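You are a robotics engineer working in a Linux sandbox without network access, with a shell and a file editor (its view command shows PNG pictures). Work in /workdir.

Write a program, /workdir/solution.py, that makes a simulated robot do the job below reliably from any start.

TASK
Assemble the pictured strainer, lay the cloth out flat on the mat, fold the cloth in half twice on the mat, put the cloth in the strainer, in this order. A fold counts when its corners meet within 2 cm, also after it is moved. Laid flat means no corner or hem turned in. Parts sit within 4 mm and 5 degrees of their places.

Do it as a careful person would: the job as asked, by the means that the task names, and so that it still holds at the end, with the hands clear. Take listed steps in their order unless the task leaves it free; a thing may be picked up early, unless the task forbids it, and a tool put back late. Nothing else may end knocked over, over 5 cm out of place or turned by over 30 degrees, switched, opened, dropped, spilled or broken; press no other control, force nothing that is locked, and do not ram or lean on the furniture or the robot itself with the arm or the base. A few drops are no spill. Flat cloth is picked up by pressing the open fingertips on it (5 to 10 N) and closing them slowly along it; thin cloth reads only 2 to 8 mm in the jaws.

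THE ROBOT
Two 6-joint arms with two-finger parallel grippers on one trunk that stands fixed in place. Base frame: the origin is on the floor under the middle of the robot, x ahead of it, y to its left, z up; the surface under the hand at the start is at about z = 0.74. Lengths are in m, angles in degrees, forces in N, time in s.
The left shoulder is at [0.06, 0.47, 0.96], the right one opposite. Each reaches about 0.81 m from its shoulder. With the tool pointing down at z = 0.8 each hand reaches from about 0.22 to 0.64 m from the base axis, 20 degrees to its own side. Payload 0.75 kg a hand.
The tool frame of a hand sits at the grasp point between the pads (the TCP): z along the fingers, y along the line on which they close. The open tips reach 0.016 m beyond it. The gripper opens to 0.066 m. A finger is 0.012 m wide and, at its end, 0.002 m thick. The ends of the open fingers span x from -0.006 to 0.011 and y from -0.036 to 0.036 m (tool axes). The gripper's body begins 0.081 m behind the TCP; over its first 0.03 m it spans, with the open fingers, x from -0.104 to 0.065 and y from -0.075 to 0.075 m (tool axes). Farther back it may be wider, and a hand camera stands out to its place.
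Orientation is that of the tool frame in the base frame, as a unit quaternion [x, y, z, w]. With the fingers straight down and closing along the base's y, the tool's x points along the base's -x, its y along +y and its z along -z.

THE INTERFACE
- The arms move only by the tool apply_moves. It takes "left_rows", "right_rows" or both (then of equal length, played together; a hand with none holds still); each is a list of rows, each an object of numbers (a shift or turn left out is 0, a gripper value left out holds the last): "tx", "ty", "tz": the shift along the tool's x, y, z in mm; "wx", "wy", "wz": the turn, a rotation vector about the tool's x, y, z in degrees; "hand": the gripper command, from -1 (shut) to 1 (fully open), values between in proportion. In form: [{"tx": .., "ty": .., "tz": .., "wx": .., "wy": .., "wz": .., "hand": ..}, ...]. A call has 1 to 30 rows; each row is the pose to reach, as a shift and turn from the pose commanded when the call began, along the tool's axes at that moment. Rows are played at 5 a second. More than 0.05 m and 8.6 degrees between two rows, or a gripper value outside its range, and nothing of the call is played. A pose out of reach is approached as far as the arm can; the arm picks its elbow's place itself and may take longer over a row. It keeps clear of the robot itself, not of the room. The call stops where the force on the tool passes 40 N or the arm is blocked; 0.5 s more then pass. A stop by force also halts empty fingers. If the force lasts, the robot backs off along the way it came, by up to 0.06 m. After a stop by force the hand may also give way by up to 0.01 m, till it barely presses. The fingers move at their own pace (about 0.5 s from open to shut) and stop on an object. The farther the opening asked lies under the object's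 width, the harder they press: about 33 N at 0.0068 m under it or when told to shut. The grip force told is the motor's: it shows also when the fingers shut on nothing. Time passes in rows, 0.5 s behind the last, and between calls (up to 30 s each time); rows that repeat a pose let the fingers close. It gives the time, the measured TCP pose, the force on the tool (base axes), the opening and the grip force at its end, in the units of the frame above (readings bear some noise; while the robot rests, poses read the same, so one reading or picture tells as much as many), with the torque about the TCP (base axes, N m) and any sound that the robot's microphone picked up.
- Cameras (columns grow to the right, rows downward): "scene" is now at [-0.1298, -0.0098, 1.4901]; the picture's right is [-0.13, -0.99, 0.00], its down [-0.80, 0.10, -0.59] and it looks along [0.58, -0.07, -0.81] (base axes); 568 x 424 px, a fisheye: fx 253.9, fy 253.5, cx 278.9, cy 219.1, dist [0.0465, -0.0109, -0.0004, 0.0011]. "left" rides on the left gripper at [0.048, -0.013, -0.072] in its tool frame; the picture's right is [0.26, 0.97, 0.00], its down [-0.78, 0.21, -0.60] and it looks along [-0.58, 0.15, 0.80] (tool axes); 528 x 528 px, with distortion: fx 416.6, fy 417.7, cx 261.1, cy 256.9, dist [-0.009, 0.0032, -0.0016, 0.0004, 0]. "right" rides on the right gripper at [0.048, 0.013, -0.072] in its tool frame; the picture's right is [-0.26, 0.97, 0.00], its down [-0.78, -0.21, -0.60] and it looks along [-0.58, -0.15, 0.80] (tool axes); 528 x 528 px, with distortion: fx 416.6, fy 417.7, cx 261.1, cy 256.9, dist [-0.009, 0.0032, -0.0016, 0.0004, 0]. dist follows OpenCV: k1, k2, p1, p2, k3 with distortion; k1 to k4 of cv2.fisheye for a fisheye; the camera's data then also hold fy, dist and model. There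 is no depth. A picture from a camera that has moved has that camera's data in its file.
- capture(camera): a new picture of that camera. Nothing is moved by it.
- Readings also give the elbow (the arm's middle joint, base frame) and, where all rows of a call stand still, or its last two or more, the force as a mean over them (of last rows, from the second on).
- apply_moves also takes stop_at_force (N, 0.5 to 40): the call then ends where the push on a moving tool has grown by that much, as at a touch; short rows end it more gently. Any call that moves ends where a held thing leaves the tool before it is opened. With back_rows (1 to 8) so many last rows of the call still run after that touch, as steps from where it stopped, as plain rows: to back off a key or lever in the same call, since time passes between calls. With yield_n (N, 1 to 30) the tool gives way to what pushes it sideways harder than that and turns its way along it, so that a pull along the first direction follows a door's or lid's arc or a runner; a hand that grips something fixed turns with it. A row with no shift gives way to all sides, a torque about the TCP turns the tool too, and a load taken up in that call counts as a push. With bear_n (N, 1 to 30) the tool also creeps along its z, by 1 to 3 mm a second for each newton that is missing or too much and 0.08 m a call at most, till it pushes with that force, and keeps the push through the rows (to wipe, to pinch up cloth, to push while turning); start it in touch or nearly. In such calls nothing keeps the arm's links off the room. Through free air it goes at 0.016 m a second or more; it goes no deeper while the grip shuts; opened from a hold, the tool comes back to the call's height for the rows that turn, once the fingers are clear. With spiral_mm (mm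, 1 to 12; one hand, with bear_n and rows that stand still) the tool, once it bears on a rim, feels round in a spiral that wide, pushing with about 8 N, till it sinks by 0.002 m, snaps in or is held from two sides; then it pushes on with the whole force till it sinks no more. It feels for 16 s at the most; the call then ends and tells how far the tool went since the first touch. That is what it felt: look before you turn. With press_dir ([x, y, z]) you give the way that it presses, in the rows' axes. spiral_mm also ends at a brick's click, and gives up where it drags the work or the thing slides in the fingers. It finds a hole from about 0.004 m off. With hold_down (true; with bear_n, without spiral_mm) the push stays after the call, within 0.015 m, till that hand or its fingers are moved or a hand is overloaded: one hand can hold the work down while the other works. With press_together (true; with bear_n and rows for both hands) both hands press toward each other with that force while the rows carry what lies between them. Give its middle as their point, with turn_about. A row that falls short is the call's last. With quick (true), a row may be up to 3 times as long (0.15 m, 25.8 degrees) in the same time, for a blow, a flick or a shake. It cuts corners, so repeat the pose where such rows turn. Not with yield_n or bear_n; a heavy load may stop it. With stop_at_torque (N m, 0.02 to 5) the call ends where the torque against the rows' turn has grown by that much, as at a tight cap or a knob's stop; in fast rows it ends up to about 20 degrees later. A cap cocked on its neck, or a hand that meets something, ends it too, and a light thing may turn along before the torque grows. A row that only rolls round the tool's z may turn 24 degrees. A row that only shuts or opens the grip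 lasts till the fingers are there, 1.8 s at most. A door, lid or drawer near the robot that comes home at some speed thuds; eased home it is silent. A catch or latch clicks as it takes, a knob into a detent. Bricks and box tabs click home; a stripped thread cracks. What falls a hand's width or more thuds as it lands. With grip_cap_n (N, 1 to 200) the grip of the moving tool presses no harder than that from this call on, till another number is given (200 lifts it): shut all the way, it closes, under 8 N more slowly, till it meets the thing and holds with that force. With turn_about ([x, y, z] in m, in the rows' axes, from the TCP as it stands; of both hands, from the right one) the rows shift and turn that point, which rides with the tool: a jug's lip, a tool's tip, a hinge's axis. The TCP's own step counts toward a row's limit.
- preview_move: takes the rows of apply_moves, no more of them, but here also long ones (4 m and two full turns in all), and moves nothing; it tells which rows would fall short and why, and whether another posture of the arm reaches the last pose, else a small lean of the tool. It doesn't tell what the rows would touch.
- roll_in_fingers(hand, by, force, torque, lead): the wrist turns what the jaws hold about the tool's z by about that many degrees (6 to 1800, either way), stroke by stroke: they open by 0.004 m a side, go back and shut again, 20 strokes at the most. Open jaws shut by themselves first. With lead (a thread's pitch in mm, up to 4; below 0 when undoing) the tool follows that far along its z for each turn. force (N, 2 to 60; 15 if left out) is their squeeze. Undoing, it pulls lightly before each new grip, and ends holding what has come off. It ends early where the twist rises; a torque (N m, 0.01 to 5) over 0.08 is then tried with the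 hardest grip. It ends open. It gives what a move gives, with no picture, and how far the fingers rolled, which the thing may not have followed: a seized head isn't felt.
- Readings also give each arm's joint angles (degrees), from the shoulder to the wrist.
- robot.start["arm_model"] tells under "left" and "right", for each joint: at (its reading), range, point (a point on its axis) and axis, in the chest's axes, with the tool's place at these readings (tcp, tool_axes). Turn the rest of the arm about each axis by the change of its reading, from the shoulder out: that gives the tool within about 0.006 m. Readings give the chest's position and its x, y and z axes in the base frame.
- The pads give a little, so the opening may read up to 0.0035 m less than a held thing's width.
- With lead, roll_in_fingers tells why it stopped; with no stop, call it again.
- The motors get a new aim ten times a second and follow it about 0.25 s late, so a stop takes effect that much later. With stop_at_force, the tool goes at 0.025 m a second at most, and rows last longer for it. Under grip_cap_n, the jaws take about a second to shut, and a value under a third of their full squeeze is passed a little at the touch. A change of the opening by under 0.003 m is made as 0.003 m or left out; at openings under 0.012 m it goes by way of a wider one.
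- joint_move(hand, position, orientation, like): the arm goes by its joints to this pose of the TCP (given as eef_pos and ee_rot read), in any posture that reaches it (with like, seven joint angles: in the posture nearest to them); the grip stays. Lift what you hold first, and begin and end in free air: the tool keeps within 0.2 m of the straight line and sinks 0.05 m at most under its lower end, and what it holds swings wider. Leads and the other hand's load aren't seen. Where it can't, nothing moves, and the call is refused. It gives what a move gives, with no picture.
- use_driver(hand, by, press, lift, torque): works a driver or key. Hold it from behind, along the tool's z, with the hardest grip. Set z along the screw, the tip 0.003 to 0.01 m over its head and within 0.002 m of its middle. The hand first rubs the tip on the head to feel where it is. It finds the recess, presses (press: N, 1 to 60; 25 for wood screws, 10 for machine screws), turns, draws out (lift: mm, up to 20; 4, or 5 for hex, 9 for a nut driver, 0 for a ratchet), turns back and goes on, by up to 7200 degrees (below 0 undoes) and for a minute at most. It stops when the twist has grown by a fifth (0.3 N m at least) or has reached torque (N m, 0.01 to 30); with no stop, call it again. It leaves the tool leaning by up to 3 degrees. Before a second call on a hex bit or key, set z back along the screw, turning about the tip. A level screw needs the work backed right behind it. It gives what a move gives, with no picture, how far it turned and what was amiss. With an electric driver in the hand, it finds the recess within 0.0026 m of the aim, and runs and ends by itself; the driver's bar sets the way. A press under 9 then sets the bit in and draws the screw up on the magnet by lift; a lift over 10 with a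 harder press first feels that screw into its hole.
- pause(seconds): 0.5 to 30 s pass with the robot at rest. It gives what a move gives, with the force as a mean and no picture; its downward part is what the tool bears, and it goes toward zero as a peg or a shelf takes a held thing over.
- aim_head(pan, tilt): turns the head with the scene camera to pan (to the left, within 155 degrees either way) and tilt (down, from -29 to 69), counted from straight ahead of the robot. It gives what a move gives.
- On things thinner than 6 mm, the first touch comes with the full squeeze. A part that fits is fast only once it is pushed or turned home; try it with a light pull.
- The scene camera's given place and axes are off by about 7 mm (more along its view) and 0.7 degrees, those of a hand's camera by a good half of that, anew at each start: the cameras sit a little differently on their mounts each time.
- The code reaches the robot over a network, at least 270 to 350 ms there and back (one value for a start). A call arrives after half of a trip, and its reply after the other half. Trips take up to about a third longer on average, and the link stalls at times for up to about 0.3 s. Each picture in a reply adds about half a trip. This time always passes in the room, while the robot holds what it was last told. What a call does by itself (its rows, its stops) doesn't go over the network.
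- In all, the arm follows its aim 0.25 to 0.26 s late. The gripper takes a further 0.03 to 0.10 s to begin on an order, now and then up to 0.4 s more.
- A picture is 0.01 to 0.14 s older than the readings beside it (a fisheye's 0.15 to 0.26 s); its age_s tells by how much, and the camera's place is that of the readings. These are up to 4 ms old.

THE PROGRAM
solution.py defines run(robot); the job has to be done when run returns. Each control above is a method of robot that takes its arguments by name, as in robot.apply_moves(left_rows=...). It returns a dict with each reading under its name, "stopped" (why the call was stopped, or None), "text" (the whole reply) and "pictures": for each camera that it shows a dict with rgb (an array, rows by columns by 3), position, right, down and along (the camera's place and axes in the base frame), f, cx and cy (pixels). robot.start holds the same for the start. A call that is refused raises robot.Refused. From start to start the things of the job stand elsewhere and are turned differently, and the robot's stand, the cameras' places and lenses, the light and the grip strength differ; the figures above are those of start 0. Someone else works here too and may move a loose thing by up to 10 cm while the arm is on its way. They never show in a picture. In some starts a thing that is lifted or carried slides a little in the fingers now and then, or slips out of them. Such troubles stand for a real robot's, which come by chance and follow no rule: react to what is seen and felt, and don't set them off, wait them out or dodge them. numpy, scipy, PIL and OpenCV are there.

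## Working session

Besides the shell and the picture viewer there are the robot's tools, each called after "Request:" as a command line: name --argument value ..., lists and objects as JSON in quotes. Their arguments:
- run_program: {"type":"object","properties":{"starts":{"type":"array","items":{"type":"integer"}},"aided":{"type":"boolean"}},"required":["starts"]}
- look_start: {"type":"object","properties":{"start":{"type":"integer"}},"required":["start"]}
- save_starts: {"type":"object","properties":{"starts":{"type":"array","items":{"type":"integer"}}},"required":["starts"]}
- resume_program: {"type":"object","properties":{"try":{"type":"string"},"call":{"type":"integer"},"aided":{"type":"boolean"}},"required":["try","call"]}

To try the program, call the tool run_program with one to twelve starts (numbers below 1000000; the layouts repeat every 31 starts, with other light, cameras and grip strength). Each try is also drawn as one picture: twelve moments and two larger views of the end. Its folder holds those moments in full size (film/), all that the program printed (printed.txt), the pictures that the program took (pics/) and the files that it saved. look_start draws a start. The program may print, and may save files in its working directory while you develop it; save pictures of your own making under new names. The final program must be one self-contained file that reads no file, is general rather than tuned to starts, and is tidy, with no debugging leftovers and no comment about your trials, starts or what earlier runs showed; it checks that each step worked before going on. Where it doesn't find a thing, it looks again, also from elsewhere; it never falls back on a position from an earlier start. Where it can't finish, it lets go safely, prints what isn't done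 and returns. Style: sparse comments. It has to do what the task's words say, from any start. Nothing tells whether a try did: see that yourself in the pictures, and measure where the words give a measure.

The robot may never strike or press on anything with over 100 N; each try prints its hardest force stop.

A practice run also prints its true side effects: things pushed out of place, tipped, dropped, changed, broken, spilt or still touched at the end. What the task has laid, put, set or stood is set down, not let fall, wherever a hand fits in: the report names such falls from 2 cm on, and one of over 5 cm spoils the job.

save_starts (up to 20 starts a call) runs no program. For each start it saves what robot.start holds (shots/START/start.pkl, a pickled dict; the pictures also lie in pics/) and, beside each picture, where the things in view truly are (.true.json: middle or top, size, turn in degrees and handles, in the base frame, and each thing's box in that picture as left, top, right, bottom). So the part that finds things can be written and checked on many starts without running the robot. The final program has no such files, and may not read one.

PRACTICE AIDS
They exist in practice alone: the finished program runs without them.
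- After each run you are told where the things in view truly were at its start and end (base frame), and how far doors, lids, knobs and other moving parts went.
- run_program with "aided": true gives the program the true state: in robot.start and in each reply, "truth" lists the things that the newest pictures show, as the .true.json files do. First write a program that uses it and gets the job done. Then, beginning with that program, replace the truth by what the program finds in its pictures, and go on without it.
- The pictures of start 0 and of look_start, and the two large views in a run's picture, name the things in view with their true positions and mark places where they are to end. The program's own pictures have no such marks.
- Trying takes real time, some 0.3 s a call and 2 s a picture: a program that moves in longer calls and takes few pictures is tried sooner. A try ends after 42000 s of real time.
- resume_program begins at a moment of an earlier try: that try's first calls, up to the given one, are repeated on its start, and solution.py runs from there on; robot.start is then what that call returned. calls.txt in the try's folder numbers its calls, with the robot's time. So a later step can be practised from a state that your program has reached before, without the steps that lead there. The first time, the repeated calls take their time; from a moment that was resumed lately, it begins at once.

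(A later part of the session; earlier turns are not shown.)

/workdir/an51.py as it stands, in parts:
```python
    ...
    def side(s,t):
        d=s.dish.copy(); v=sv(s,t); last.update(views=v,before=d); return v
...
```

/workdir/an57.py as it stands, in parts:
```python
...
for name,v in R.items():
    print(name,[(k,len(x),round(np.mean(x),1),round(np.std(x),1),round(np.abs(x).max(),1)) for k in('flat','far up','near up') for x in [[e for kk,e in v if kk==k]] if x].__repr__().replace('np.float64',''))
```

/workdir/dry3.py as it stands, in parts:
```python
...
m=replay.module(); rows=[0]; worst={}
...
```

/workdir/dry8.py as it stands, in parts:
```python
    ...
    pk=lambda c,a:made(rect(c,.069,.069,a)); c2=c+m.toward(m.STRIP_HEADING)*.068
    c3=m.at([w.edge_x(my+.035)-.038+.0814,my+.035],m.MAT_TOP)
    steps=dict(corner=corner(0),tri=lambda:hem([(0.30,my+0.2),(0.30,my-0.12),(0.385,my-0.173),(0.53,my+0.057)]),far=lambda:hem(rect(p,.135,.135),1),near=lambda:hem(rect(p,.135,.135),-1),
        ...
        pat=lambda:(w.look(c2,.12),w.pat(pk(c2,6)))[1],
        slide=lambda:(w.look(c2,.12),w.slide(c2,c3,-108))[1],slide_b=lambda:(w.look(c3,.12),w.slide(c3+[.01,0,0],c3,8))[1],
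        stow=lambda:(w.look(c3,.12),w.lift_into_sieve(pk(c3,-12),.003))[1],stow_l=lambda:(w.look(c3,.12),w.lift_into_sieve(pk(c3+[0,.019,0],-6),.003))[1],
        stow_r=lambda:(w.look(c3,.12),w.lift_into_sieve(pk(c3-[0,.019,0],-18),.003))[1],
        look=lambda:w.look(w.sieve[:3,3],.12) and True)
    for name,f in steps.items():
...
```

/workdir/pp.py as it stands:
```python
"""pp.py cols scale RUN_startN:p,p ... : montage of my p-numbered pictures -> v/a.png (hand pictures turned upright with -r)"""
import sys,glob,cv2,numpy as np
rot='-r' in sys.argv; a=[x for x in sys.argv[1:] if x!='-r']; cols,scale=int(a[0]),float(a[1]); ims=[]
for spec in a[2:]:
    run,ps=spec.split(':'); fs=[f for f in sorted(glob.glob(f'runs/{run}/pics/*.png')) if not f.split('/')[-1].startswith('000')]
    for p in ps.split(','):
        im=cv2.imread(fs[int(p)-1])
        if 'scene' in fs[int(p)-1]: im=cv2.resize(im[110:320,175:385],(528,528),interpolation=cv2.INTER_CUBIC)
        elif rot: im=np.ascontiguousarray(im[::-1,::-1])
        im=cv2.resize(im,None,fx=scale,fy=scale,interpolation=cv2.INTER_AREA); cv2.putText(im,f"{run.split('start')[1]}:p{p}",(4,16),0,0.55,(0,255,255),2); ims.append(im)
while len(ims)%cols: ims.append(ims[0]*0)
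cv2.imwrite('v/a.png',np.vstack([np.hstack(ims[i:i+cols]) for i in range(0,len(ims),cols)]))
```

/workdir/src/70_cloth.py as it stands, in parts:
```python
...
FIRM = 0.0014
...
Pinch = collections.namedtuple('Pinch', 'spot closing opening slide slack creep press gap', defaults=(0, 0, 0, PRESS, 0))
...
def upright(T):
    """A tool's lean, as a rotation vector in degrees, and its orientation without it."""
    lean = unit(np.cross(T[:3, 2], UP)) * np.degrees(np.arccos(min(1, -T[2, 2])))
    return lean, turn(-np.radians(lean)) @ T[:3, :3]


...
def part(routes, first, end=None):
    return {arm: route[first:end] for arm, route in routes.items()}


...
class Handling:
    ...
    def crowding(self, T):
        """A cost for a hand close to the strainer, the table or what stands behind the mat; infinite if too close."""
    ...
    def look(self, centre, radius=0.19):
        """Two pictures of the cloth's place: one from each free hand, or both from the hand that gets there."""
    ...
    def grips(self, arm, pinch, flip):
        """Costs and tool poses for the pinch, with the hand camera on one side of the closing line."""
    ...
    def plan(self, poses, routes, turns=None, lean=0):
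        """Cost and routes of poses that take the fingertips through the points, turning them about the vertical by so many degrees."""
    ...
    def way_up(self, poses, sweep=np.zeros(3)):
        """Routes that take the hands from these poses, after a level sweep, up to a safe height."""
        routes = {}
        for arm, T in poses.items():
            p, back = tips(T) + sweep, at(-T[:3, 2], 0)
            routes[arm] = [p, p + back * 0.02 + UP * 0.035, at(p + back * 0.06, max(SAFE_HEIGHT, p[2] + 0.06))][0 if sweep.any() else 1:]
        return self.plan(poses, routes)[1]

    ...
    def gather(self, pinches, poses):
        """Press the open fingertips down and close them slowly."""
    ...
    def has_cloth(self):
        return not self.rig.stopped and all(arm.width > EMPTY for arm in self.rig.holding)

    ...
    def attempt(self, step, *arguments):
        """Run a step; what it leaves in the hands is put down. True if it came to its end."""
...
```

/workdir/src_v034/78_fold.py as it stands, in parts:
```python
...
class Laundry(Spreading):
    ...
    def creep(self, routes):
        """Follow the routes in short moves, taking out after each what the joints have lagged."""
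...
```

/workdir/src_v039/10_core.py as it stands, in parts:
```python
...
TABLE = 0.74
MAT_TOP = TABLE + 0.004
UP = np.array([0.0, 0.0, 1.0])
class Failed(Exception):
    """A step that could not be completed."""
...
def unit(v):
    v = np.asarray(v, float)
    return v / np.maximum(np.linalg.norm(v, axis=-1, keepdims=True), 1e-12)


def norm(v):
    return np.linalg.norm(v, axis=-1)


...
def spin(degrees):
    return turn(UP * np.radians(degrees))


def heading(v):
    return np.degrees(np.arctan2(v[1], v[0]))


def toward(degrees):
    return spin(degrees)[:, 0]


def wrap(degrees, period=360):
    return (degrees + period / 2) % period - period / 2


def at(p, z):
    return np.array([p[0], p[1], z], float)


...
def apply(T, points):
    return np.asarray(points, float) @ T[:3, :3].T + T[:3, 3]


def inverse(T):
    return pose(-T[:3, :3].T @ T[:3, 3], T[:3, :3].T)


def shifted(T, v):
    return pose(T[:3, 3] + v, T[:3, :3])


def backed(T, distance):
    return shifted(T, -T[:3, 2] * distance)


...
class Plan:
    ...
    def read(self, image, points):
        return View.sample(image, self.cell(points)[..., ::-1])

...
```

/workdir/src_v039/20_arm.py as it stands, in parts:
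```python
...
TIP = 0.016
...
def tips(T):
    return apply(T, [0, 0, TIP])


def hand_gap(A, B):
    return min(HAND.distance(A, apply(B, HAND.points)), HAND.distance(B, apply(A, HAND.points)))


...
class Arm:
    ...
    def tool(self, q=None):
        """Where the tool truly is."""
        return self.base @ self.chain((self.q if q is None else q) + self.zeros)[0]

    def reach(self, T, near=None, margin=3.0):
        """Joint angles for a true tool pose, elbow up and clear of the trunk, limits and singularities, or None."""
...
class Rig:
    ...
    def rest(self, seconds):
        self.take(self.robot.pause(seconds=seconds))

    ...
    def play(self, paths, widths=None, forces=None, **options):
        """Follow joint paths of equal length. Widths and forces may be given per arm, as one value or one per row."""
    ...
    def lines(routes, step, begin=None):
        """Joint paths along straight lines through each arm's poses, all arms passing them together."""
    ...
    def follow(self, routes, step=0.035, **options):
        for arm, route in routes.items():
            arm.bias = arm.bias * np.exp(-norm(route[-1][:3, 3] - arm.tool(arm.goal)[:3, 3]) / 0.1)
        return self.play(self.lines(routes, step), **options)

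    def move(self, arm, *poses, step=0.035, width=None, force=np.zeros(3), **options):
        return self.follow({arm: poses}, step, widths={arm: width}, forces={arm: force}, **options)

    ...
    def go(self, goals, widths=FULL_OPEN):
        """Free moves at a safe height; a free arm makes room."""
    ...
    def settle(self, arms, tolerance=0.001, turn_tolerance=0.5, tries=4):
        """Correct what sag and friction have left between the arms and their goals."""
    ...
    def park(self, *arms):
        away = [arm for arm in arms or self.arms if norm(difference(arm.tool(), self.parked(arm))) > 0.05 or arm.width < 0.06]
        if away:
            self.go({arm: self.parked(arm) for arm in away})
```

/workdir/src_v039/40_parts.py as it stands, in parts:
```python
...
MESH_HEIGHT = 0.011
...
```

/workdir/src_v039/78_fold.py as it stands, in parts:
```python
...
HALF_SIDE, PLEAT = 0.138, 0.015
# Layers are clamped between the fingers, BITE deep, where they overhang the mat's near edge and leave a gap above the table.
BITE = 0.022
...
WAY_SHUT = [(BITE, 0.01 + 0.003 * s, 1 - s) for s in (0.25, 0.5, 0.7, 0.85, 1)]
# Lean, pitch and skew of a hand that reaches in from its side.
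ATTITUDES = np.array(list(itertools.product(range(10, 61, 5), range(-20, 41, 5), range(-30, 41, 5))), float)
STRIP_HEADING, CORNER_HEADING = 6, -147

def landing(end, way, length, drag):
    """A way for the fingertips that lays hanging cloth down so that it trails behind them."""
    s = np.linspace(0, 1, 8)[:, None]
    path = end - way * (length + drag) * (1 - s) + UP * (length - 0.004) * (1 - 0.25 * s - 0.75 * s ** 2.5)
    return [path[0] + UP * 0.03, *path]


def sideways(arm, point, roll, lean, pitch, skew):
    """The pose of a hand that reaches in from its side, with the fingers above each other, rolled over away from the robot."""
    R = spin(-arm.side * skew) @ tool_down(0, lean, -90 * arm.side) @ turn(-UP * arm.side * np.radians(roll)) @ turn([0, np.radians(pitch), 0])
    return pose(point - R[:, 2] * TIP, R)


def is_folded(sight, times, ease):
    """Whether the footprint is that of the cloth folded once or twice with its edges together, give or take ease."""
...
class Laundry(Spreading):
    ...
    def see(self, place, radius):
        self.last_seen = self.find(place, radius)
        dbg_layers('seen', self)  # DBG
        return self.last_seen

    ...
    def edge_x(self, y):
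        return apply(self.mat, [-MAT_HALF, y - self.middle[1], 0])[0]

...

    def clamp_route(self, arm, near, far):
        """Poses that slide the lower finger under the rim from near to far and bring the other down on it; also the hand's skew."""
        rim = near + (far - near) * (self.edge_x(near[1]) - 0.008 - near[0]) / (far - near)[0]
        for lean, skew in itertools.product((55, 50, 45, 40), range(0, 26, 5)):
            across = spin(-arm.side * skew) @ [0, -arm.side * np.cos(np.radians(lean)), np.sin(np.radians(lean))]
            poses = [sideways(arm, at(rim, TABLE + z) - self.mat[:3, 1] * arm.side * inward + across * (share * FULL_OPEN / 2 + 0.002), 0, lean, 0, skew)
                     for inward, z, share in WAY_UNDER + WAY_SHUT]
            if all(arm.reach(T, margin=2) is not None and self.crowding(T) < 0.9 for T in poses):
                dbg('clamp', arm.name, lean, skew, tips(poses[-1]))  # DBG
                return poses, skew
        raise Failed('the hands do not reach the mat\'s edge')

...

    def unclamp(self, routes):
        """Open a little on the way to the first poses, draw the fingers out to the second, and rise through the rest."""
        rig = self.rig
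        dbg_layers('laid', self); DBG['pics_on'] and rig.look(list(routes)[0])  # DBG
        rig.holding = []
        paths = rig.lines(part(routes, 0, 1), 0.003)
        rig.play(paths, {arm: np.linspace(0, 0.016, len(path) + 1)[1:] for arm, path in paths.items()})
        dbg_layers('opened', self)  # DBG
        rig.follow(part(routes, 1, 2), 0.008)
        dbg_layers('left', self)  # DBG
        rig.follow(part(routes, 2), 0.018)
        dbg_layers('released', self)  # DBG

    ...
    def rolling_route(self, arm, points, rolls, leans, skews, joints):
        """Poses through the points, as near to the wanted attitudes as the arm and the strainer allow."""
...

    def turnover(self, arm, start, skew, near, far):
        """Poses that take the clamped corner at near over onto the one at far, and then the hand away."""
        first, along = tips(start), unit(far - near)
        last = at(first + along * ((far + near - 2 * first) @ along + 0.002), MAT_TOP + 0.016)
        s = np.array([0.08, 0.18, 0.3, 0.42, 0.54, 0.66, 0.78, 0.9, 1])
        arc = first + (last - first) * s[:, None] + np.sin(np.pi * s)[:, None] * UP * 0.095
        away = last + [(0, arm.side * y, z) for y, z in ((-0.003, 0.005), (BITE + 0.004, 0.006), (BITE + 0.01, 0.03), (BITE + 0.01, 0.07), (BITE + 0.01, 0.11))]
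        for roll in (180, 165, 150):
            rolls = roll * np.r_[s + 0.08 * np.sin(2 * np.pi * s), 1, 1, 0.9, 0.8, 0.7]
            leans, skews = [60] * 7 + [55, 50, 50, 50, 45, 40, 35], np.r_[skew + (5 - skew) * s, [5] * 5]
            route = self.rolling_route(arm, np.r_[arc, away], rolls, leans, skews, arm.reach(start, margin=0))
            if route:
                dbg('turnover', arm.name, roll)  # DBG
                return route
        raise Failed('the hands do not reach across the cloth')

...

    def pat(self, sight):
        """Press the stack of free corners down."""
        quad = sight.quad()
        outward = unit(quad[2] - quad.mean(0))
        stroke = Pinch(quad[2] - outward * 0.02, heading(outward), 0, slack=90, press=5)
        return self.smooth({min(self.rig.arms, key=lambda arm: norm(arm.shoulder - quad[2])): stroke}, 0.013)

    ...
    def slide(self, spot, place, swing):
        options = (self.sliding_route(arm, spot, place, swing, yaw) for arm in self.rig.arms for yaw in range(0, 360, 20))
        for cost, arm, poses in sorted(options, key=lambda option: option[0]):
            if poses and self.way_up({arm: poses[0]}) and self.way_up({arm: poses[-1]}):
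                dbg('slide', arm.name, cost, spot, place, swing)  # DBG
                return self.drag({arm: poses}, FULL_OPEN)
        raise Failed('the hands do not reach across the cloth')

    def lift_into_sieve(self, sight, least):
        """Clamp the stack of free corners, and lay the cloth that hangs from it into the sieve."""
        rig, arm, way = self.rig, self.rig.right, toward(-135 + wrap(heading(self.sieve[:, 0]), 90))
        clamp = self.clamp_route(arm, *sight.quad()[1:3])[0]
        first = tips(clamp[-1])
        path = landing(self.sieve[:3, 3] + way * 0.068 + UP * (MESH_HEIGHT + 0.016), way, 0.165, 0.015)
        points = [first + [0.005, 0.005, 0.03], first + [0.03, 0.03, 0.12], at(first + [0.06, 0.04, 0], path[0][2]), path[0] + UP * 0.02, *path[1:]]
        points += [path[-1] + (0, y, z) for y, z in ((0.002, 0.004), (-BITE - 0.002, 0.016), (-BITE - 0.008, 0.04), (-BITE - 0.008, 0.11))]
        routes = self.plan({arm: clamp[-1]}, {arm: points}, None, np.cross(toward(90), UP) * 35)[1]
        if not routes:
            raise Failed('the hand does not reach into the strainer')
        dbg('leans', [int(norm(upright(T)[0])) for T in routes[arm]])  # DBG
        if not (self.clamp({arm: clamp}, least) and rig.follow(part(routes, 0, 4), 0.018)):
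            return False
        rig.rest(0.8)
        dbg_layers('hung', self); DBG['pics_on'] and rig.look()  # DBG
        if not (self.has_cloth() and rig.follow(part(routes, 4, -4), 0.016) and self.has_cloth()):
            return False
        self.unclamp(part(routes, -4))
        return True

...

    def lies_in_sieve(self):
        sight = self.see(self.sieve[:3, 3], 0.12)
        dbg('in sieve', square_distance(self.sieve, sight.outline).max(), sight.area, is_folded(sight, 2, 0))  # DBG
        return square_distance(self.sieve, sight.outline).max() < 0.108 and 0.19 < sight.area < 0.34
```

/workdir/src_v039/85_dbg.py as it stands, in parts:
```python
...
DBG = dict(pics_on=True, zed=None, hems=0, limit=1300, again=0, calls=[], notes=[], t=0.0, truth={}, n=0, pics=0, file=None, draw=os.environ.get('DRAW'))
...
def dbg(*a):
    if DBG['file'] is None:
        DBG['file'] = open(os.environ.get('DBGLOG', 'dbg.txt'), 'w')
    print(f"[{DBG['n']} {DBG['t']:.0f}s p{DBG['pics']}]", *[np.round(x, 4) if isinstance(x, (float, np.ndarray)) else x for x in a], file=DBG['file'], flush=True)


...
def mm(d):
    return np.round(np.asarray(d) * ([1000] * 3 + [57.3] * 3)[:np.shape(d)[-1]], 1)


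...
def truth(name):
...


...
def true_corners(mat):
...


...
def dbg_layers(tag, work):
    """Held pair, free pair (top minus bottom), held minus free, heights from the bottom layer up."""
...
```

Request:
resume_program --try "037_start4" --call 436 --aided true

```text
start 4: the program ran to its end; ended at 893 s after 56 calls; force stops 0; side effects: strain cloth is still touched; picture: runs/040_start4/film.png
truly, at the start (base frame, m): bearer rail middle [0.549, -0.298, 0.757], turned -89.0 degrees; bearer rail middle [0.6, -0.284, 0.757], turned -87.0 degrees; bearer rail middle [0.706, -0.346, 0.757], turned -76.0 degrees; strainer middle [0.381, 0.453, 0.758], turned 7.0 degrees; cloth middle [0.604, 0.359, 0.758], its own corners [[0.682, 0.435, 0.741], [0.678, 0.334, 0.741], [0.567, 0.3, 0.741], [0.618, 0.408, 0.765]], 28% lying open; mat top [0.453, 0.05, 0.744], turned 90.0 degrees; strain sieve top [0.381, 0.453, 0.751], turned 7.0 degrees; stoneware dish middle [0.398, -0.275, 0.765], turned -90.0 degrees; leaflet middle [0.728, 0.028, 0.873], turned -90.0 degrees
truly, at the end (base frame, m): bearer rail middle [0.323, -0.276, 0.791], turned -90.0 degrees; bearer rail middle [0.398, -0.274, 0.791], turned -90.0 degrees; bearer rail middle [0.473, -0.275, 0.791], turned -90.0 degrees; strainer middle [0.397, -0.274, 0.809], turned -90.0 degrees; cloth middle [0.396, 0.123, 0.889], its own corners [[0.389, 0.107, 0.974], [0.388, 0.108, 0.974], [0.384, 0.106, 0.978], [0.392, 0.109, 0.975]], 11% lying open; mat top [0.453, 0.05, 0.744], turned 90.0 degrees; strain sieve top [0.397, -0.274, 0.802], turned -90.0 degrees; leaflet middle [0.728, 0.028, 0.873], turned -90.0 degrees; stoneware dish middle [0.398, -0.275, 0.765],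 turned -90.0 degrees
```

```bash
cd /workdir && sed 's/np.float64//g' runs/040_start4/dbg.txt | cut -c1-260 | grep -v "drawn\|\] Z D"; ls runs/040_start4/pics | tail -14
```

```text
[1 816s p0] restored 4
[10 824s p4] Z seen [65.7, 65.9]
[10 824s p4] slide left 0 [0.4629 0.1052 0.745 ] [0.39   0.1251 0.744 ] -54.5059
[27 850s p6] Z seen [65.7, 65.9]
[27 850s p6] READY [0.3828 0.0248 0.745 ] -93.2419
[27 850s p6] beak [True, True, True, True, True, True, True, True, True] [(0.0), (0.0), (0.0), (0.0), (0.0), (0.0), (0.0), (0.0), (0.0)]
[27 850s p6] options [((3.8), 44, (0.035)), ((3.1), 40, (0.034)), ((2.9), 36, (0.031)), ((2.7), 31, (0.028)), ((2.5), 27, (0.022)), ((2.3), 24, (0.017)), ((2.1), 19, (0.011)), ((1.9), 15, (0.004)), ((1.6), 24, (0.009)), ((1.8), 27, (0.019)), ((2.0), 32, (0.028
[27 850s p6] R before [[-4, -2, 4], [-8, 1, 8], [-4, -4, 9], [-10, 1, 10]] most 9 [65.7, 65.9]
[36 866s p7] pressed [('left', array([ 5. , -2.8,  5.8, -0.6, -1. , -0.3]), [-1.1, 0.8, 14.0], array([ 0.1,  0.9, -0.4]), 24)]
[37 868s p7] pinched [('left', 0.0265, array([ 3. , -2.9,  6.3]))] [56]
[37 868s p7] R arched [[-3, 2, 21], [-13, 1, 37], [-4, 1, 22], [-19, 8, 36]] most 23 [26.5, 44.9]
[40 870s p9] creep [([-1.0, 1.0, 1.7], (10.7))]
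[41 872s p9] creep [([-0.6, 0.4, -0.3], (7.7))]
[42 873s p9] creep [([-0.4, -0.0, 0.4], (8.4))]
[43 874s p9] creep [([0.7, -0.5, -0.3], (7.7))]
[44 875s p9] creep [([-0.2, 0.6, 0.8], (8.9))]
[44 875s p9] R under [[-3, 2, 22], [-13, 1, 37], [-5, 1, 23], [-19, 8, 36]] most 22 [26.5, 44.9]
[46 878s p10] R clamped [[-19, 1, 28], [-17, -3, 31], [-20, 0, 28], [-20, 4, 30]] most 8 [24.4, 4.2]
[46 878s p10] tips [-26.5   0.5  21.8]
[50 882s p12] R handed [[-20, 0, 28], [-17, -3, 31], [-21, 0, 28], [-21, 4, 30]] most 9 [34.3, 4.2]
[54 891s p13] R lifted [[8, 1, 230], [10, -3, 234], [7, 0, 230], [6, 4, 231]] most 9 [65.9, 4.2]
[56 891s p15] cpu 2.663
528_left.json
528_left.png
534_right.json
534_right.png
536_right.json
536_right.png
537_left.json
537_left.png
540_right.json
540_right.png
544_right.json
544_right.png
545_scene.json
545_scene.png
```

```bash
cd /workdir && python3 pp.py 4 0.75 040_start4:7,8,9,10,11,12,13,14 && ls runs/040_start4/pics | wc -l
```

```text
32
```

View /workdir/v/a.png

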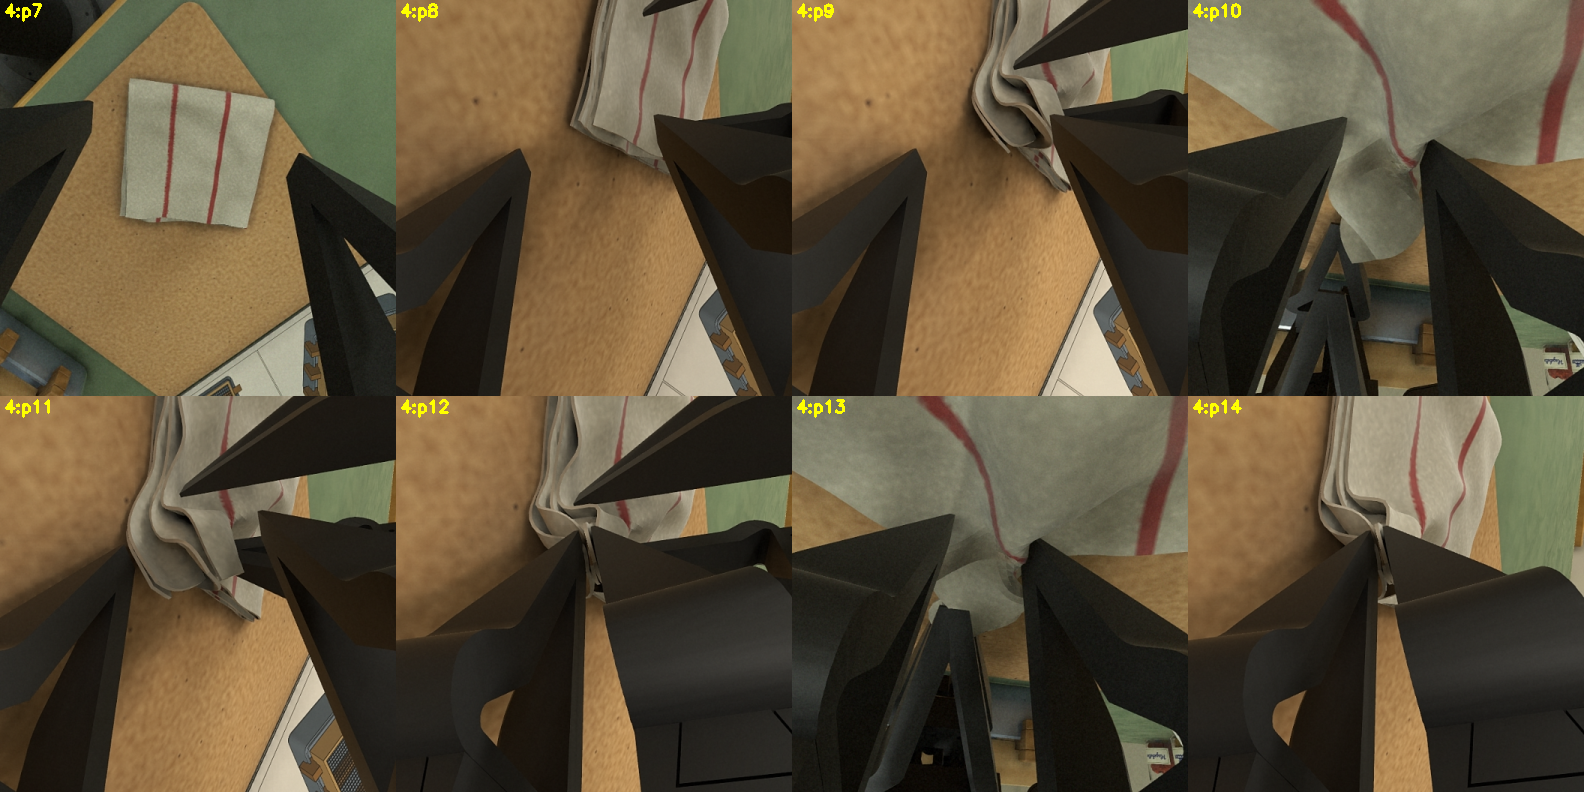

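```bash
cd /workdir && python3 - <<'E'
s=open('src/78_fold.py').read()
def rep(a,b,new):
    global s
    i=s.index(a); j=s.index(b,i); s=s[:i]+new+s[j:]
rep("# Layers are clamped between","# Lean, pitch and skew",'''# Layers are clamped from the side. Open ones are first raised in an arch by the other hand; a fold overhangs the mat's near edge.
OVERHANG = 0.026
TWO_LAYERS, FOUR_LAYERS = 0.002, 0.003
# The lower fingertip's way: how far in from the cloth's rim, how high above the table, and the opening. Bite is how much cloth it gets.
Clamp = collections.namedtuple('Clamp', 'under shut bite')
IN_ARCH = Clamp([(-0.085, 0.13, 0.056), (-0.026, 0.011, 0.056), (-0.01, 0.008, 0.056), (0.014, 0.008, 0.056)],
                [(0.014 + 0.007 * s, 0.008 + 0.015 * s, 0.056 * (1 - s)) for s in (0.25, 0.5, 0.7, 0.85, 1)], 0.016)
AT_EDGE = Clamp([(-0.04, 0.13, 0.05), (-0.03, 0.008, 0.05), (-0.016, 0.003, 0.05), (-0.006, 0.0016, 0.05), (0.009, 0.0016, 0.05),
                 (0.014, 0.006, 0.05), (0.02, 0.01, 0.05)], [(0.02, 0.01 + 0.003 * s, 0.05 * (1 - s)) for s in (0.25, 0.5, 0.7, 0.85, 1)], 0.004)
''')
s=s.replace("STRIP_HEADING, CORNER_HEADING = 6, -147","STRIP_HEADING, CORNER_HEADING = 4, -92")
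rep("    def clamp_route(","    def unclamp(",'''    def clamp_route(self, arm, rim, clamp):
        """Poses that slide the lower finger under the rim and bring the other down on it; also the hand's skew."""
        for lean, skew in itertools.product((55, 50, 45, 40), range(0, 26, 5)):
            across = spin(-arm.side * skew) @ [0, -arm.side * np.cos(np.radians(lean)), np.sin(np.radians(lean))]
            poses = [sideways(arm, at(rim, TABLE + z) - self.mat[:3, 1] * arm.side * inward + across * (width / 2 + 0.002), 0, lean, 0, skew)
                     for inward, z, width in clamp.under + clamp.shut]
            if all(arm.reach(T, margin=2) is not None and self.crowding(T) < 0.9 for T in poses):
                dbg('clamp', arm.name, lean, skew, tips(poses[-1]))  # DBG
                return poses, skew
        raise Failed('the hands do not reach the cloth\\'s rim')

    def squeeze(self, arm, route, marks):
        path = self.rig.lines({arm: route}, 0.05)[arm]
        return self.rig.play({arm: path}, {arm: np.interp(np.linspace(0, len(marks) - 1, len(path)), range(len(marks)), [mark[2] for mark in marks])})

    def back_out(self, arm, route, clamp):
        self.rig.holding = [other for other in self.rig.holding if other is not arm]
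        self.squeeze(arm, route[-2:len(clamp.under) - 2:-1], clamp.shut[-2::-1] + clamp.under[-1:])
        self.rig.follow({arm: route[len(clamp.under) - 2:0:-1]}, 0.012)

    def clamp(self, arm, route, clamp, least):
        """Clamp the rim from the route's second pose on. A hand that reads less than all layers lets go and backs out again."""
        rig, under = self.rig, len(clamp.under)
        for lift in (0, 0.001, 0.002):
            rig.settle([arm], 0.0015, 0.7, 2)
            if self.creep({arm: [shifted(T, UP * lift) for T in route[2:under]]}):
                dbg_layers('under', self); DBG['pics_on'] and rig.look(arm)  # DBG
                self.squeeze(arm, route[under:], clamp.shut)
                dbg_layers('clamped', self); dbg_bite(self, arm); DBG['pics_on'] and rig.look(arm)  # DBG
                if not rig.stopped and arm.width > least:
                    rig.holding.append(arm)
                    return True
                self.back_out(arm, route, clamp)
                break
            rig.follow({arm: route[1:2]}, 0.012)
        dbg_layers('backed out', self)  # DBG
        return False

    def clamp_in_arch(self, corner, ridge, route, least):
        """The left hand pushes the layers up into an arch that runs to the corner, and the right one clamps them there."""
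        rig, left = self.rig, self.rig.left
        pinch = Pinch(corner + ridge, heading(ridge) + 90, 0.052, gap=0.024)
        options = sorted((option for flip in (90, -90) for option in self.grips(left, pinch, flip)), key=lambda option: option[0])
        clear = ((T, self.way_up({left: T})) for _, T, _ in options if all(hand_gap(T, S) > 0.012 for S in route[1:]))
        T, above = next(((T, above[left]) for T, above in clear if above), (None, None))
        if T is None:
            raise Failed('the hands do not reach the cloth\\'s corner')
        dbg('arch', int(norm(upright(T)[0])), np.round(T[:3, 0], 1))  # DBG
        rig.go({left: above[-1], rig.right: route[0]}, {left: pinch.opening, rig.right: IN_ARCH.under[0][2]})
        done = rig.follow({left: [backed(T, 0.016)], rig.right: route[1:2]}, 0.022) and self.gather({left: pinch}, {left: T})
        dbg_layers('arched', self); DBG['pics_on'] and rig.look(rig.right)  # DBG
        done = done and self.clamp(rig.right, route, IN_ARCH, least)
        rig.move(left, shifted(left.tool(), UP * 0.002), width=pinch.gap + 0.008)
        rig.follow({left: [backed(T, 0.04), above[-1]]}, 0.02)
        if not done:
            rig.follow({rig.right: route[:1]}, 0.02)
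        dbg_layers('handed', self)  # DBG
        return done

    def clamp_at_edge(self, route):
        rig, left = self.rig, self.rig.left
        for deeper in (0, 0.007, 0.014):
            poses = [shifted(T, -self.mat[:3, 1] * deeper) for T in route]
            rig.go({left: poses[0]}, AT_EDGE.under[0][2]) if not deeper else None
            if rig.follow({left: poses[1:2]}, 0.02) and self.clamp(left, poses, AT_EDGE, FIRM):
                return True
        rig.follow({left: route[:1]}, 0.02)
        return False

''')
rep("    def turnover(","    def pat(",'''    def turnover(self, arm, start, skew, end, bite):
        """Poses that roll the clamped corner over and take the fingertips to the end, and then the hand away."""
        first, last = tips(start), at(end, MAT_TOP + 0.016)
        s = np.array([0.08, 0.18, 0.3, 0.42, 0.54, 0.66, 0.78, 0.9, 1])
        arc = first + (last - first) * s[:, None] + np.sin(np.pi * s)[:, None] * UP * 0.095
        away = last + [(0, arm.side * y, z) for y, z in ((-0.003, 0.005), (bite + 0.008, 0.006), (bite + 0.014, 0.03), (bite + 0.014, 0.07), (bite + 0.014, 0.11))]
        for roll in (180, 165, 150):
            rolls = roll * np.r_[s + 0.08 * np.sin(2 * np.pi * s), 1, 1, 0.9, 0.8, 0.7]
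            leans, skews = [60] * 7 + [55, 50, 50, 50, 45, 40, 35], np.r_[skew + (5 - skew) * s, [5] * 5]
            route = self.rolling_route(arm, np.r_[arc, away], rolls, leans, skews, arm.reach(start, margin=0))
            if route:
                dbg('turnover', arm.name, roll, int(heading(route[-6][:3, 2])), int(norm(upright(route[-6])[0])))  # DBG
                return route
        raise Failed('the hands do not reach across the cloth')

    def fold_again(self, sight, least):
        """Clamp the strip's near corners and lay them on its far ones."""
        rig, quad = self.rig, sight.quad()
        clamps, routes = {}, {}
        for arm, (near, far), clamp in zip(rig.arms, (quad[[0, 3]], quad[[1, 2]]), (AT_EDGE, IN_ARCH)):
            along = unit(far - near)
            inset = self.edge_x(near[1]) - 0.008 - near[0] if clamp is AT_EDGE else 0.013
            clamps[arm], skew = self.clamp_route(arm, near + along * inset, clamp)
            end = far - along * inset + spin(-90 * arm.side) @ along * clamp.bite
            routes[arm] = self.turnover(arm, clamps[arm][-1], skew, end, clamp.bite)
        if not self.clamp_in_arch(quad[1], spin(34) @ along * 0.054, clamps[rig.right], least):
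            return False
        if not self.clamp_at_edge(clamps[rig.left]):
            self.back_out(rig.right, clamps[rig.right], IN_ARCH)
            return False
        if not rig.follow(part(routes, 0, -5), 0.014):
            return False
        rig.settle(rig.arms, 0.002, 1, 2)
        self.unclamp(part(routes, -5))
        return True

''')
rep("    def lift_into_sieve(","    def lies_in_sieve(",'''    def way_into_sieve(self, start, way):
        """Cost and routes that lay the cloth, hanging from a corner, along the way into the sieve, and then take the hand away."""
        arm, first, bite = self.rig.right, tips(start), IN_ARCH.bite
        path = landing(self.sieve[:3, 3] + way * (0.097 - bite) + UP * (MESH_HEIGHT + 0.016), way, 0.195 - bite, 0.015)
        points = [first + [0, 0.005, 0.03], first + [0, 0.04, 0.12], at(first + [0, 0.06, 0], path[0][2]), path[0] + UP * 0.02, *path[1:]]
        points += [path[-1] + way * out + UP * z for out, z in ((-0.002, 0.004), (bite + 0.004, 0.016), (bite + 0.01, 0.04), (bite + 0.01, 0.11))]
        swings = np.minimum(np.maximum(np.arange(len(points)) - 1, 0) / 2, 1) * wrap(heading(-way) - heading(start[:3, 2]))
        return self.plan({arm: start}, {arm: points}, {arm: swings}, np.cross(-way, UP) * 40)

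    def lift_into_sieve(self, sight, least):
        """Clamp the stack of free corners, and lay the cloth that hangs from it into the sieve."""
        rig, arm = self.rig, self.rig.right
        clamp = self.clamp_route(arm, self.loose, IN_ARCH)[0]
        ways = [toward(way + wrap(heading(self.sieve[:, 0]), 90)) for way in (-135, -45)]
        routes = min((self.way_into_sieve(clamp[-1], way) for way in ways), key=lambda option: option[0])[1]
        if not routes:
            raise Failed('the hand does not reach into the strainer')
        dbg('leans', [int(norm(upright(T)[0])) for T in routes[arm]], int(heading(routes[arm][-5][:3, 2])))  # DBG
        if not self.clamp_in_arch(self.loose, unit(sight.quad().mean(0) - self.loose) * 0.045, clamp, least):
            return False
        rig.park(rig.left)
        if not rig.follow(part(routes, 0, 4), 0.018):
            return False
        rig.rest(0.8)
        dbg_layers('hung', self); DBG['pics_on'] and rig.look()  # DBG
        if not (self.has_cloth() and rig.follow(part(routes, 4, -4), 0.016) and self.has_cloth()):
            return False
        self.unclamp(part(routes, -4))
        return True

    def stow(self, sight, ease):
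        """Turn the folded cloth's free corners to the right hand and lift it by them into the sieve. True if it was let go there."""
        for _ in range(7):
            quad = sight.quad()
            middle, self.loose = quad.mean(0), min(quad, key=lambda p: norm(p - self.loose))
            if not is_folded(sight, 2, ease):
                return False
            swing = wrap(CORNER_HEADING - heading(self.loose - middle))
            place, ease = at([0.39, self.middle[1] + 0.072], MAT_TOP), max(ease, 0.003)
            dbg('packet errors', mm(place - middle), swing)  # DBG
            if abs(swing) < 12 and norm(place - middle) < 0.02:
                if self.attempt(self.lift_into_sieve, sight, FOUR_LAYERS - ease / 20):
                    return True
                place = middle
            elif self.attempt(self.slide, middle, place, swing):
                self.loose = place + spin(swing) @ (self.loose - middle)
            sight = self.see(place, 0.12)
        return False

''')
open('src/78_fold.py','w').write(s)
open('src/85_dbg.py','a').write('''

def dbg_bite(work, arm):
    """The corners near the fingertips, in the tool's axes from the tips."""
    if truth('cloth'):
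        c = apply(inverse(arm.tool()), true_corners(work.mat)) - [0, 0, TIP]
        dbg('bite', arm.name, np.round(c[norm(c) < 0.06] * 1000).astype(int).tolist())
''')
s=open('dry8.py').read()
s=s.replace("c3=m.at([w.edge_x(my+.035)-.038+.0814,my+.035],m.MAT_TOP)","c3=m.at([.39,my+.072],m.MAT_TOP)\n    def st(d,a):\n        w.look(c3,.12); s=pk(c3+d,a+43); w.loose=min(s.quad(),key=lambda p:p[1]); return w.lift_into_sieve(s,.003)")
i=s.index("stow=lambda"); j=s.index("look=lambda")
s=s[:i]+"stow=lambda:st([0,0,0],0),stow_l=lambda:st([0,.019,0],11),stow_r=lambda:st([0,-.019,0],-11),stow_f=lambda:st([.019,0,0],11),stow_n=lambda:st([-.019,0,0],-11),\n        "+s[j:]
s=s.replace("w.slide(c2,c3,-108)","w.slide(c2,c3,-51)")
open('dry8.py','w').write(s)
E
python3 build.py src/90_main.py && python3 dry8.py two slide stow turn 2>&1 | cut -c1-200; grep -E "=====|clamp |turnover|arch |leans|no side" /tmp/dbg.txt | sed 's/\[0 0s p0\] //' | tr '\n' ';' | sed 's/=====/\n/g' | cut -c1-260
```

```text
-0.05 turn True rows 69 cpu 9.0 {'jump': 0.203, 'gap': 0.011}
-0.05 turn_2 True rows 70 cpu 9.1 {'jump': 0.195, 'gap': 0.011}
-0.05 turn_3 True rows 78 cpu 9.5 {'jump': 0.192, 'gap': 0.011}
-0.05 turn_b True rows 65 cpu 4.8 {'jump': 0.15, 'gap': 0.012}
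-0.05 two True rows 164 cpu 0.9 {'jump': 0.163, 'gap': 0.012}
-0.05 two_l True rows 165 cpu 0.9 {'jump': 0.165, 'gap': 0.014}
-0.05 two_r True rows 157 cpu 0.8 {'jump': 0.169, 'gap': 0.014}
-0.05 two_r2 True rows 165 cpu 0.8 {'jump': 0.181, 'gap': 0.014}
-0.05 two_back False rows 94 cpu 0.7 {'jump': 0.163, 'gap': 0.013}
-0.05 slide True rows 83 cpu 0.8 {'jump': 0.19, 'gap': 0.016}
-0.05 slide_b True rows 45 cpu 0.6 {'jump': 0.13, 'gap': 0.403}
-0.05 stow True rows 147 cpu 0.7 {'jump': 0.14, 'gap': 0.02}
-0.05 stow_l True rows 151 cpu 0.8 {'jump': 0.161, 'gap': 0.019}
-0.05 stow_r True rows 152 cpu 0.8 {'jump': 0.246, 'gap': 0.015}
-0.05 stow_f True rows 150 cpu 0.8 {'jump': 0.134, 'gap': 0.019}
-0.05 stow_n True rows 152 cpu 0.8 {'jump': 0.156, 'gap': 0.018}
0 turn True rows 74 cpu 9.2 {'jump': 0.232, 'gap': 0.011}
0 turn_2 True rows 70 cpu 9.3 {'jump': 0.224, 'gap': 0.011}
0 turn_3 True rows 77 cpu 9.8 {'jump': 0.183, 'gap': 0.011}
0 turn_b True rows 53 cpu 4.9 {'jump': 0.228, 'gap': 0.011}
0 two True rows 142 cpu 0.7 {'jump': 0.166, 'gap': 0.01}
0 two_l True rows 167 cpu 0.8 {'jump': 0.171, 'gap': 0.012}
0 two_r True rows 157 cpu 0.7 {'jump': 0.183, 'gap': 0.009}
0 two_r2 True rows 166 cpu 0.8 {'jump': 0.226, 'gap': 0.012}
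0 two_back False rows 91 cpu 0.6 {'jump': 0.13, 'gap': 0.01}
0 slide True rows 66 cpu 0.6 {'jump': 0.144, 'gap': 0.094}
0 slide_b True rows 32 cpu 0.5 {'jump': 0.244, 'gap': 0.429}
0 stow True rows 144 cpu 0.7 {'jump': 0.244, 'gap': 0.02}
0 stow_l True rows 146 cpu 0.7 {'jump': 0.244, 'gap': 0.019}
0 stow_r True rows 146 cpu 0.7 {'jump': 0.254, 'gap': 0.015}
0 stow_f True rows 146 cpu 0.7 {'jump': 0.244, 'gap': 0.019}
0 stow_n True rows 146 cpu 0.7 {'jump': 0.244, 'gap': 0.018}
0.05 turn True rows 72 cpu 7.7 {'jump': 0.258, 'gap': 0.011}
0.05 turn_2 True rows 73 cpu 7.8 {'jump': 0.251, 'gap': 0.011}
0.05 turn_3 True rows 80 cpu 8.3 {'jump': 0.247, 'gap': 0.011}
0.05 turn_b True rows 53 cpu 4.5 {'jump': 0.246, 'gap': 0.012}
0.05 two True rows 139 cpu 0.7 {'jump': 0.193, 'gap': 0.014}
0.05 two_l True rows 156 cpu 0.8 {'jump': 0.182, 'gap': 0.009}
0.05 two_r True rows 155 cpu 0.7 {'jump': 0.211, 'gap': 0.011}
0.05 two_r2 True rows 156 cpu 0.7 {'jump': 0.178, 'gap': 0.014}
0.05 two_back False rows 89 cpu 0.6 {'jump': 0.158, 'gap': 0.011}
0.05 slide True rows 67 cpu 0.5 {'jump': 0.151, 'gap': 0.013}
0.05 slide_b True rows 33 cpu 0.4 {'jump': 0.194, 'gap': 0.479}
0.05 stow True rows 145 cpu 0.7 {'jump': 0.176, 'gap': 0.02}
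0.05 stow_l True rows 144 cpu 0.7 {'jump': 0.23, 'gap': 0.019}
0.05 stow_r True rows 144 cpu 0.7 {'jump': 0.26, 'gap': 0.015}
0.05 stow_f True rows 144 cpu 0.7 {'jump': 0.2, 'gap': 0.019}
0.05 stow_n True rows 145 cpu 0.7 {'jump': 0.146, 'gap': 0.018}
0.1 turn True rows 69 cpu 5.1 {'jump': 0.239, 'gap': 0.012}
0.1 turn_2 True rows 73 cpu 6.3 {'jump': 0.213, 'gap': 0.009}
0.1 turn_3 True rows 76 cpu 7.3 {'jump': 0.207, 'gap': 0.009}
0.1 turn_b True rows 49 cpu 4.3 {'jump': 0.186, 'gap': 0.01}
0.1 two True rows 142 cpu 0.8 {'jump': 0.238, 'gap': 0.014}
0.1 two_l True rows 156 cpu 1.5 {'jump': 0.198, 'gap': 0.014}
0.1 two_r FAILED the hands do not reach across the cloth rows 24 cpu 1.7 {'jump': 0.096, 'gap': 0.025}
0.1 two_r2 True rows 135 cpu 0.8 {'jump': 0.215, 'gap': 0.018}
0.1 two_back False rows 90 cpu 0.6 {'jump': 0.144, 'gap': 0.014}
0.1 slide True rows 67 cpu 0.4 {'jump': 0.134, 'gap': 0.09}
0.1 slide_b True rows 33 cpu 0.3 {'jump': 0.192, 'gap': 0.529}
0.1 stow True rows 144 cpu 0.7 {'jump': 0.181, 'gap': 0.02}
0.1 stow_l True rows 141 cpu 0.7 {'jump': 0.241, 'gap': 0.019}
0.1 stow_r True rows 143 cpu 0.7 {'jump': 0.135, 'gap': 0.015}
0.1 stow_f True rows 139 cpu 0.7 {'jump': 0.216, 'gap': 0.019}
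0.1 stow_n True rows 144 cpu 0.7 {'jump': 0.176, 'gap': 0.018}

 -0.05 turn;
 -0.05 turn_2;
 -0.05 turn_3;
 -0.05 turn_b;
 -0.05 two;clamp left 55 5 [0.2758 0.0471 0.7546];turnover left 180 -95 50;clamp right 55 0 [ 0.2761 -0.0472  0.7646];turnover right 180 95 50;arch 36 [ 0.6  0.5 -0.6];
 -0.05 two_l;clamp left 55 5 [0.2756 0.0512 0.7546];turnover left 180 -95 50;clamp right 55 0 [ 0.286  -0.0434  0.7646];turnover right 180 95 50;arch 36 [ 0.6  0.5 -0.6];
 -0.05 two_r;clamp left 55 5 [0.2759 0.0435 0.7546];turnover left 180 -95 50;clamp right 55 0 [ 0.2674 -0.0512  0.7646];turnover right 180 95 50;arch 32 [-0.7 -0.5  0.5];
 -0.05 two_r2;clamp left 55 5 [0.2758 0.0305 0.7546];turnover left 180 -95 50;clamp right 55 0 [ 0.276  -0.0654  0.7646];turnover right 180 95 50;arch 36 [ 0.6  0.5 -0.6];
 -0.05 two_back;clamp left 55 5 [0.2758 0.0471 0.7546];turnover left 180 -95 50;clamp right 55 0 [ 0.2761 -0.0472  0.7646];turnover right 180 95 50;arch 36 [ 0.6  0.5 -0.6];
 -0.05 slide;
 -0.05 slide_b;
 -0.05 stow;clamp right 55 0 [ 0.3869 -0.0539  0.7646];leans [52, 48, 44, 40, 36, 35, 36, 35, 36, 35, 36, 36, 36, 36, 36, 36] 90;arch 31 [ 0.   0.8 -0.5];
 -0.05 stow_l;clamp right 55 0 [ 0.4048 -0.0329  0.7646];leans [52, 48, 44, 40, 36, 35, 36, 35, 36, 35, 36, 36, 36, 36, 36, 36] 90;arch 31 [-0.1  0.8 -0.5];
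 -0.05 stow_r;clamp right 55 10 [ 0.3677 -0.0699  0.7646];leans [48, 44, 39, 40, 39, 40, 40, 39, 40, 40, 40, 32, 35, 36, 36, 35] 120;arch 31 [ 0.2  0.8 -0.5];
 -0.05 stow_f;clamp right 55 0 [ 0.4238 -0.0519  0.7646];leans [52, 48, 44, 40, 36, 35, 36, 35, 36, 35, 36, 36, 36, 36, 36, 36] 90;arch 31 [-0.1  0.8 -0.5];
 -0.05 stow_n;clamp right 55 0 [ 0.3489 -0.0509  0.7646];leans [52, 48, 44, 40, 36, 35, 36, 35, 36, 35, 36, 36, 36, 36, 36, 36] 90;arch 31 [ 0.2  0.8 -0.5];
 0 turn;
 0 turn_2;
 0 turn_3;
 0 turn_b;
 0 two;clamp left 55 5 [0.2759 0.0861 0.7546];turnover left 180 -95 50;clamp right 55 0 [ 0.2763 -0.0082  0.7646];turnover right 180 95 54;arch 31 [-0.7 -0.5  0.5];
 0 two_l;clamp left 55 5 [0.2758 0.0902 0.7546];turnover left 180 -95 50;clamp right 55 0 [ 0.2862 -0.0044  0.7646];turnover right 180 90 54;arch 36 [ 0.6  0.5 -0.6];
 0 two_r;clamp left 55 5 [0.276  0.0825 0.7546];turnover left 180 -95 50;clamp right 55 0 [ 0.2676 -0.0122  0.7646];turnover right 180 95 50;arch 31 [-0.7 -0.5  0.5];
 0 two_r2;clamp left 55 5 [0.2759 0.0695 0.7546];turnover left 180 -95 50;clamp right 55 0 [ 0.2762 -0.0264  0.7646];turnover right 180 95 50;arch 36 [ 0.6  0.5 -0.6];
 0 two_back;clamp left 55 5 [0.2759 0.0861 0.7546];turnover left 180 -95 50;clamp right 55 0 [ 0.2763 -0.0082  0.7646];turnover right 180 95 54;arch 31 [-0.7 -0.5  0.5];
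 0 slide;
 0 slide_b;
 0 stow;clamp right 55 0 [ 0.3869 -0.0039  0.7646];leans [52, 48, 44, 40, 36, 35, 36, 35, 36, 35, 36, 36, 36, 36, 36, 36] 90;arch 31 [ 0.   0.8 -0.5];
 0 stow_l;clamp right 55 0 [0.4048 0.0171 0.7646];leans [52, 48, 44, 40, 36, 35, 36, 35, 36, 35, 36, 36, 36, 36, 36, 36] 90;arch 31 [-0.1  0.8 -0.5];
 0 stow_r;clamp right 55 10 [ 0.3677 -0.0199  0.7646];leans [48, 44, 39, 40, 39, 40, 40, 39, 40, 40, 40, 32, 35, 36, 36, 35] 120;arch 31 [ 0.2  0.8 -0.5];
 0 stow_f;clamp right 55 0 [ 0.4238 -0.0019  0.7646];leans [52, 48, 44, 40, 36, 35, 36, 35, 36, 35, 36, 36, 36, 36, 36, 36] 90;arch 32 [-0.1  0.8 -0.5];
 0 stow_n;clamp right 55 0 [ 0.3489 -0.0009  0.7646];leans [52, 48, 44, 40, 36, 35, 36, 35, 36, 35, 36, 36, 36, 36, 36, 36] 90;arch 32 [ 0.2  0.8 -0.5];
 0.05 turn;
 0.05 turn_2;
 0.05 turn_3;
 0.05 turn_b;
 0.05 two;clamp left 55 0 [0.2761 0.1251 0.7546];turnover left 180 -95 50;clamp right 55 0 [0.2764 0.0308 0.7646];turnover right 180 88 55;arch 31 [-0.7 -0.5  0.5];
 0.05 two_l;clamp left 55 0 [0.276  0.1292 0.7546];turnover left 180 -95 50;clamp right 55 0 [0.2863 0.0346 0.7646];turnover right 180 77 55;arch 31 [-0.6 -0.6  0.5];
 0.05 two_r;clamp left 55 0 [0.2762 0.1215 0.7546];turnover left 180 -95 50;clamp right 55 0 [0.2677 0.0268 0.7646];turnover right 180 95 54;arch 32 [-0.7 -0.5  0.5];
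 0.05 two_r2;clamp left 55 0 [0.2762 0.1085 0.7546];turnover left 180 -95 50;clamp right 50 5 [0.2762 0.0127 0.7645];turnover right 180 90 54;arch 36 [-0.6 -0.5  0.6];
 0.05 two_back;clamp left 55 0 [0.2761 0.1251 0.7546];turnover left 180 -95 50;clamp right 55 0 [0.2764 0.0308 0.7646];turnover right 180 88 55;arch 31 [-0.7 -0.5  0.5];
 0.05 slide;
 0.05 slide_b;
 0.05 stow;clamp right 55 0 [0.3869 0.0461 0.7646];leans [52, 48, 44, 40, 36, 35, 36, 35, 36, 35, 36, 36, 36, 36, 36, 36] 90;arch 31 [ 0.   0.8 -0.5];
 0.05 stow_l;clamp right 55 0 [0.4048 0.0671 0.7646];leans [52, 48, 48, 44, 40, 36, 35, 36, 35, 36, 35, 36, 36, 36, 36, 36] 90;arch 32 [-0.1  0.8 -0.5];
 0.05 stow_r;clamp right 55 10 [0.3677 0.0301 0.7646];leans [48, 44, 52, 47, 44, 40, 39, 40, 39, 40, 40, 31, 36, 36, 36, 35] 120;arch 32 [ 0.2  0.8 -0.5];
 0.05 stow_f;clamp right 55 0 [0.4238 0.0481 0.7646];leans [52, 48, 44, 40, 36, 35, 36, 35, 36, 35, 36, 36, 36, 36, 36, 36] 90;arch 32 [-0.1  0.8 -0.5];
 0.05 stow_n;clamp right 55 0 [0.3489 0.0491 0.7646];leans [52, 48, 44, 40, 36, 35, 36, 35, 36, 35, 36, 36, 36, 36, 36, 36] 90;arch 32 [ 0.2  0.8 -0.5];
 0.1 turn;
 0.1 turn_2;
 0.1 turn_3;
 0.1 turn_b;
 0.1 two;clamp left 55 0 [0.2763 0.1641 0.7546];turnover left 180 -95 50;clamp right 55 0 [0.2765 0.0698 0.7646];turnover right 180 76 56;arch 31 [-0.7 -0.5  0.5];
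 0.1 two_l;clamp left 55 0 [0.2761 0.1682 0.7546];turnover left 180 -95 50;clamp right 55 0 [0.2864 0.0736 0.7646];no side pose right [0.5308 0.099  0.76  ] 180.0;turnover right 165 65 55;arch 31 [-0.6 -0.6  0.5];
 0.1 two_r;clamp left 55 0 [0.2763 0.1605 0.7546];turnover left 180 -95 50;clamp right 50 0 [0.2678 0.0659 0.7645];no side pose right [0.5159 0.0379 0.766 ] 180.0;no side pose right [0.5159 0.0379 0.766 ] 165.0;no side pose right [0.5159 0.0379 0.766 ] 150.0; 
 0.1 two_r2;clamp left 55 0 [0.2763 0.1475 0.7546];turnover left 180 -95 50;clamp right 45 0 [0.2764 0.0518 0.7644];turnover right 180 77 55;arch 40 [-0.6 -0.5  0.6];
 0.1 two_back;clamp left 55 0 [0.2763 0.1641 0.7546];turnover left 180 -95 50;clamp right 55 0 [0.2765 0.0698 0.7646];turnover right 180 76 56;arch 31 [-0.7 -0.5  0.5];
 0.1 slide;
 0.1 slide_b;
 0.1 stow;clamp right 55 0 [0.3869 0.0961 0.7646];leans [52, 48, 52, 48, 44, 40, 36, 35, 36, 35, 36, 35, 36, 36, 36, 36] 90;arch 32 [ 0.   0.8 -0.5];
 0.1 stow_l;clamp right 55 0 [0.4048 0.1171 0.7646];leans [52, 48, 59, 56, 52, 48, 44, 40, 36, 35, 36, 35, 36, 36, 36, 36] 90;arch 32 [-0.1  0.8 -0.5];
 0.1 stow_r;clamp right 55 10 [0.3677 0.0801 0.7646];leans [48, 44, 44, 40, 36, 35, 36, 35, 36, 36, 36, 36, 36, 36, 36, 36] 90;arch 32 [ 0.2  0.8 -0.5];
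 0.1 stow_f;clamp right 55 0 [0.4238 0.0981 0.7646];leans [52, 48, 59, 56, 52, 48, 44, 40, 36, 35, 36, 35, 36, 36, 36, 36] 90;arch 32 [-0.1  0.8 -0.5];
 0.1 stow_n;clamp right 55 0 [0.3489 0.0991 0.7646];leans [52, 48, 44, 40, 36, 35, 36, 35, 36, 35, 36, 36, 36, 36, 36, 36] 90;arch 32 [ 0.2  0.8 -0.5];
```

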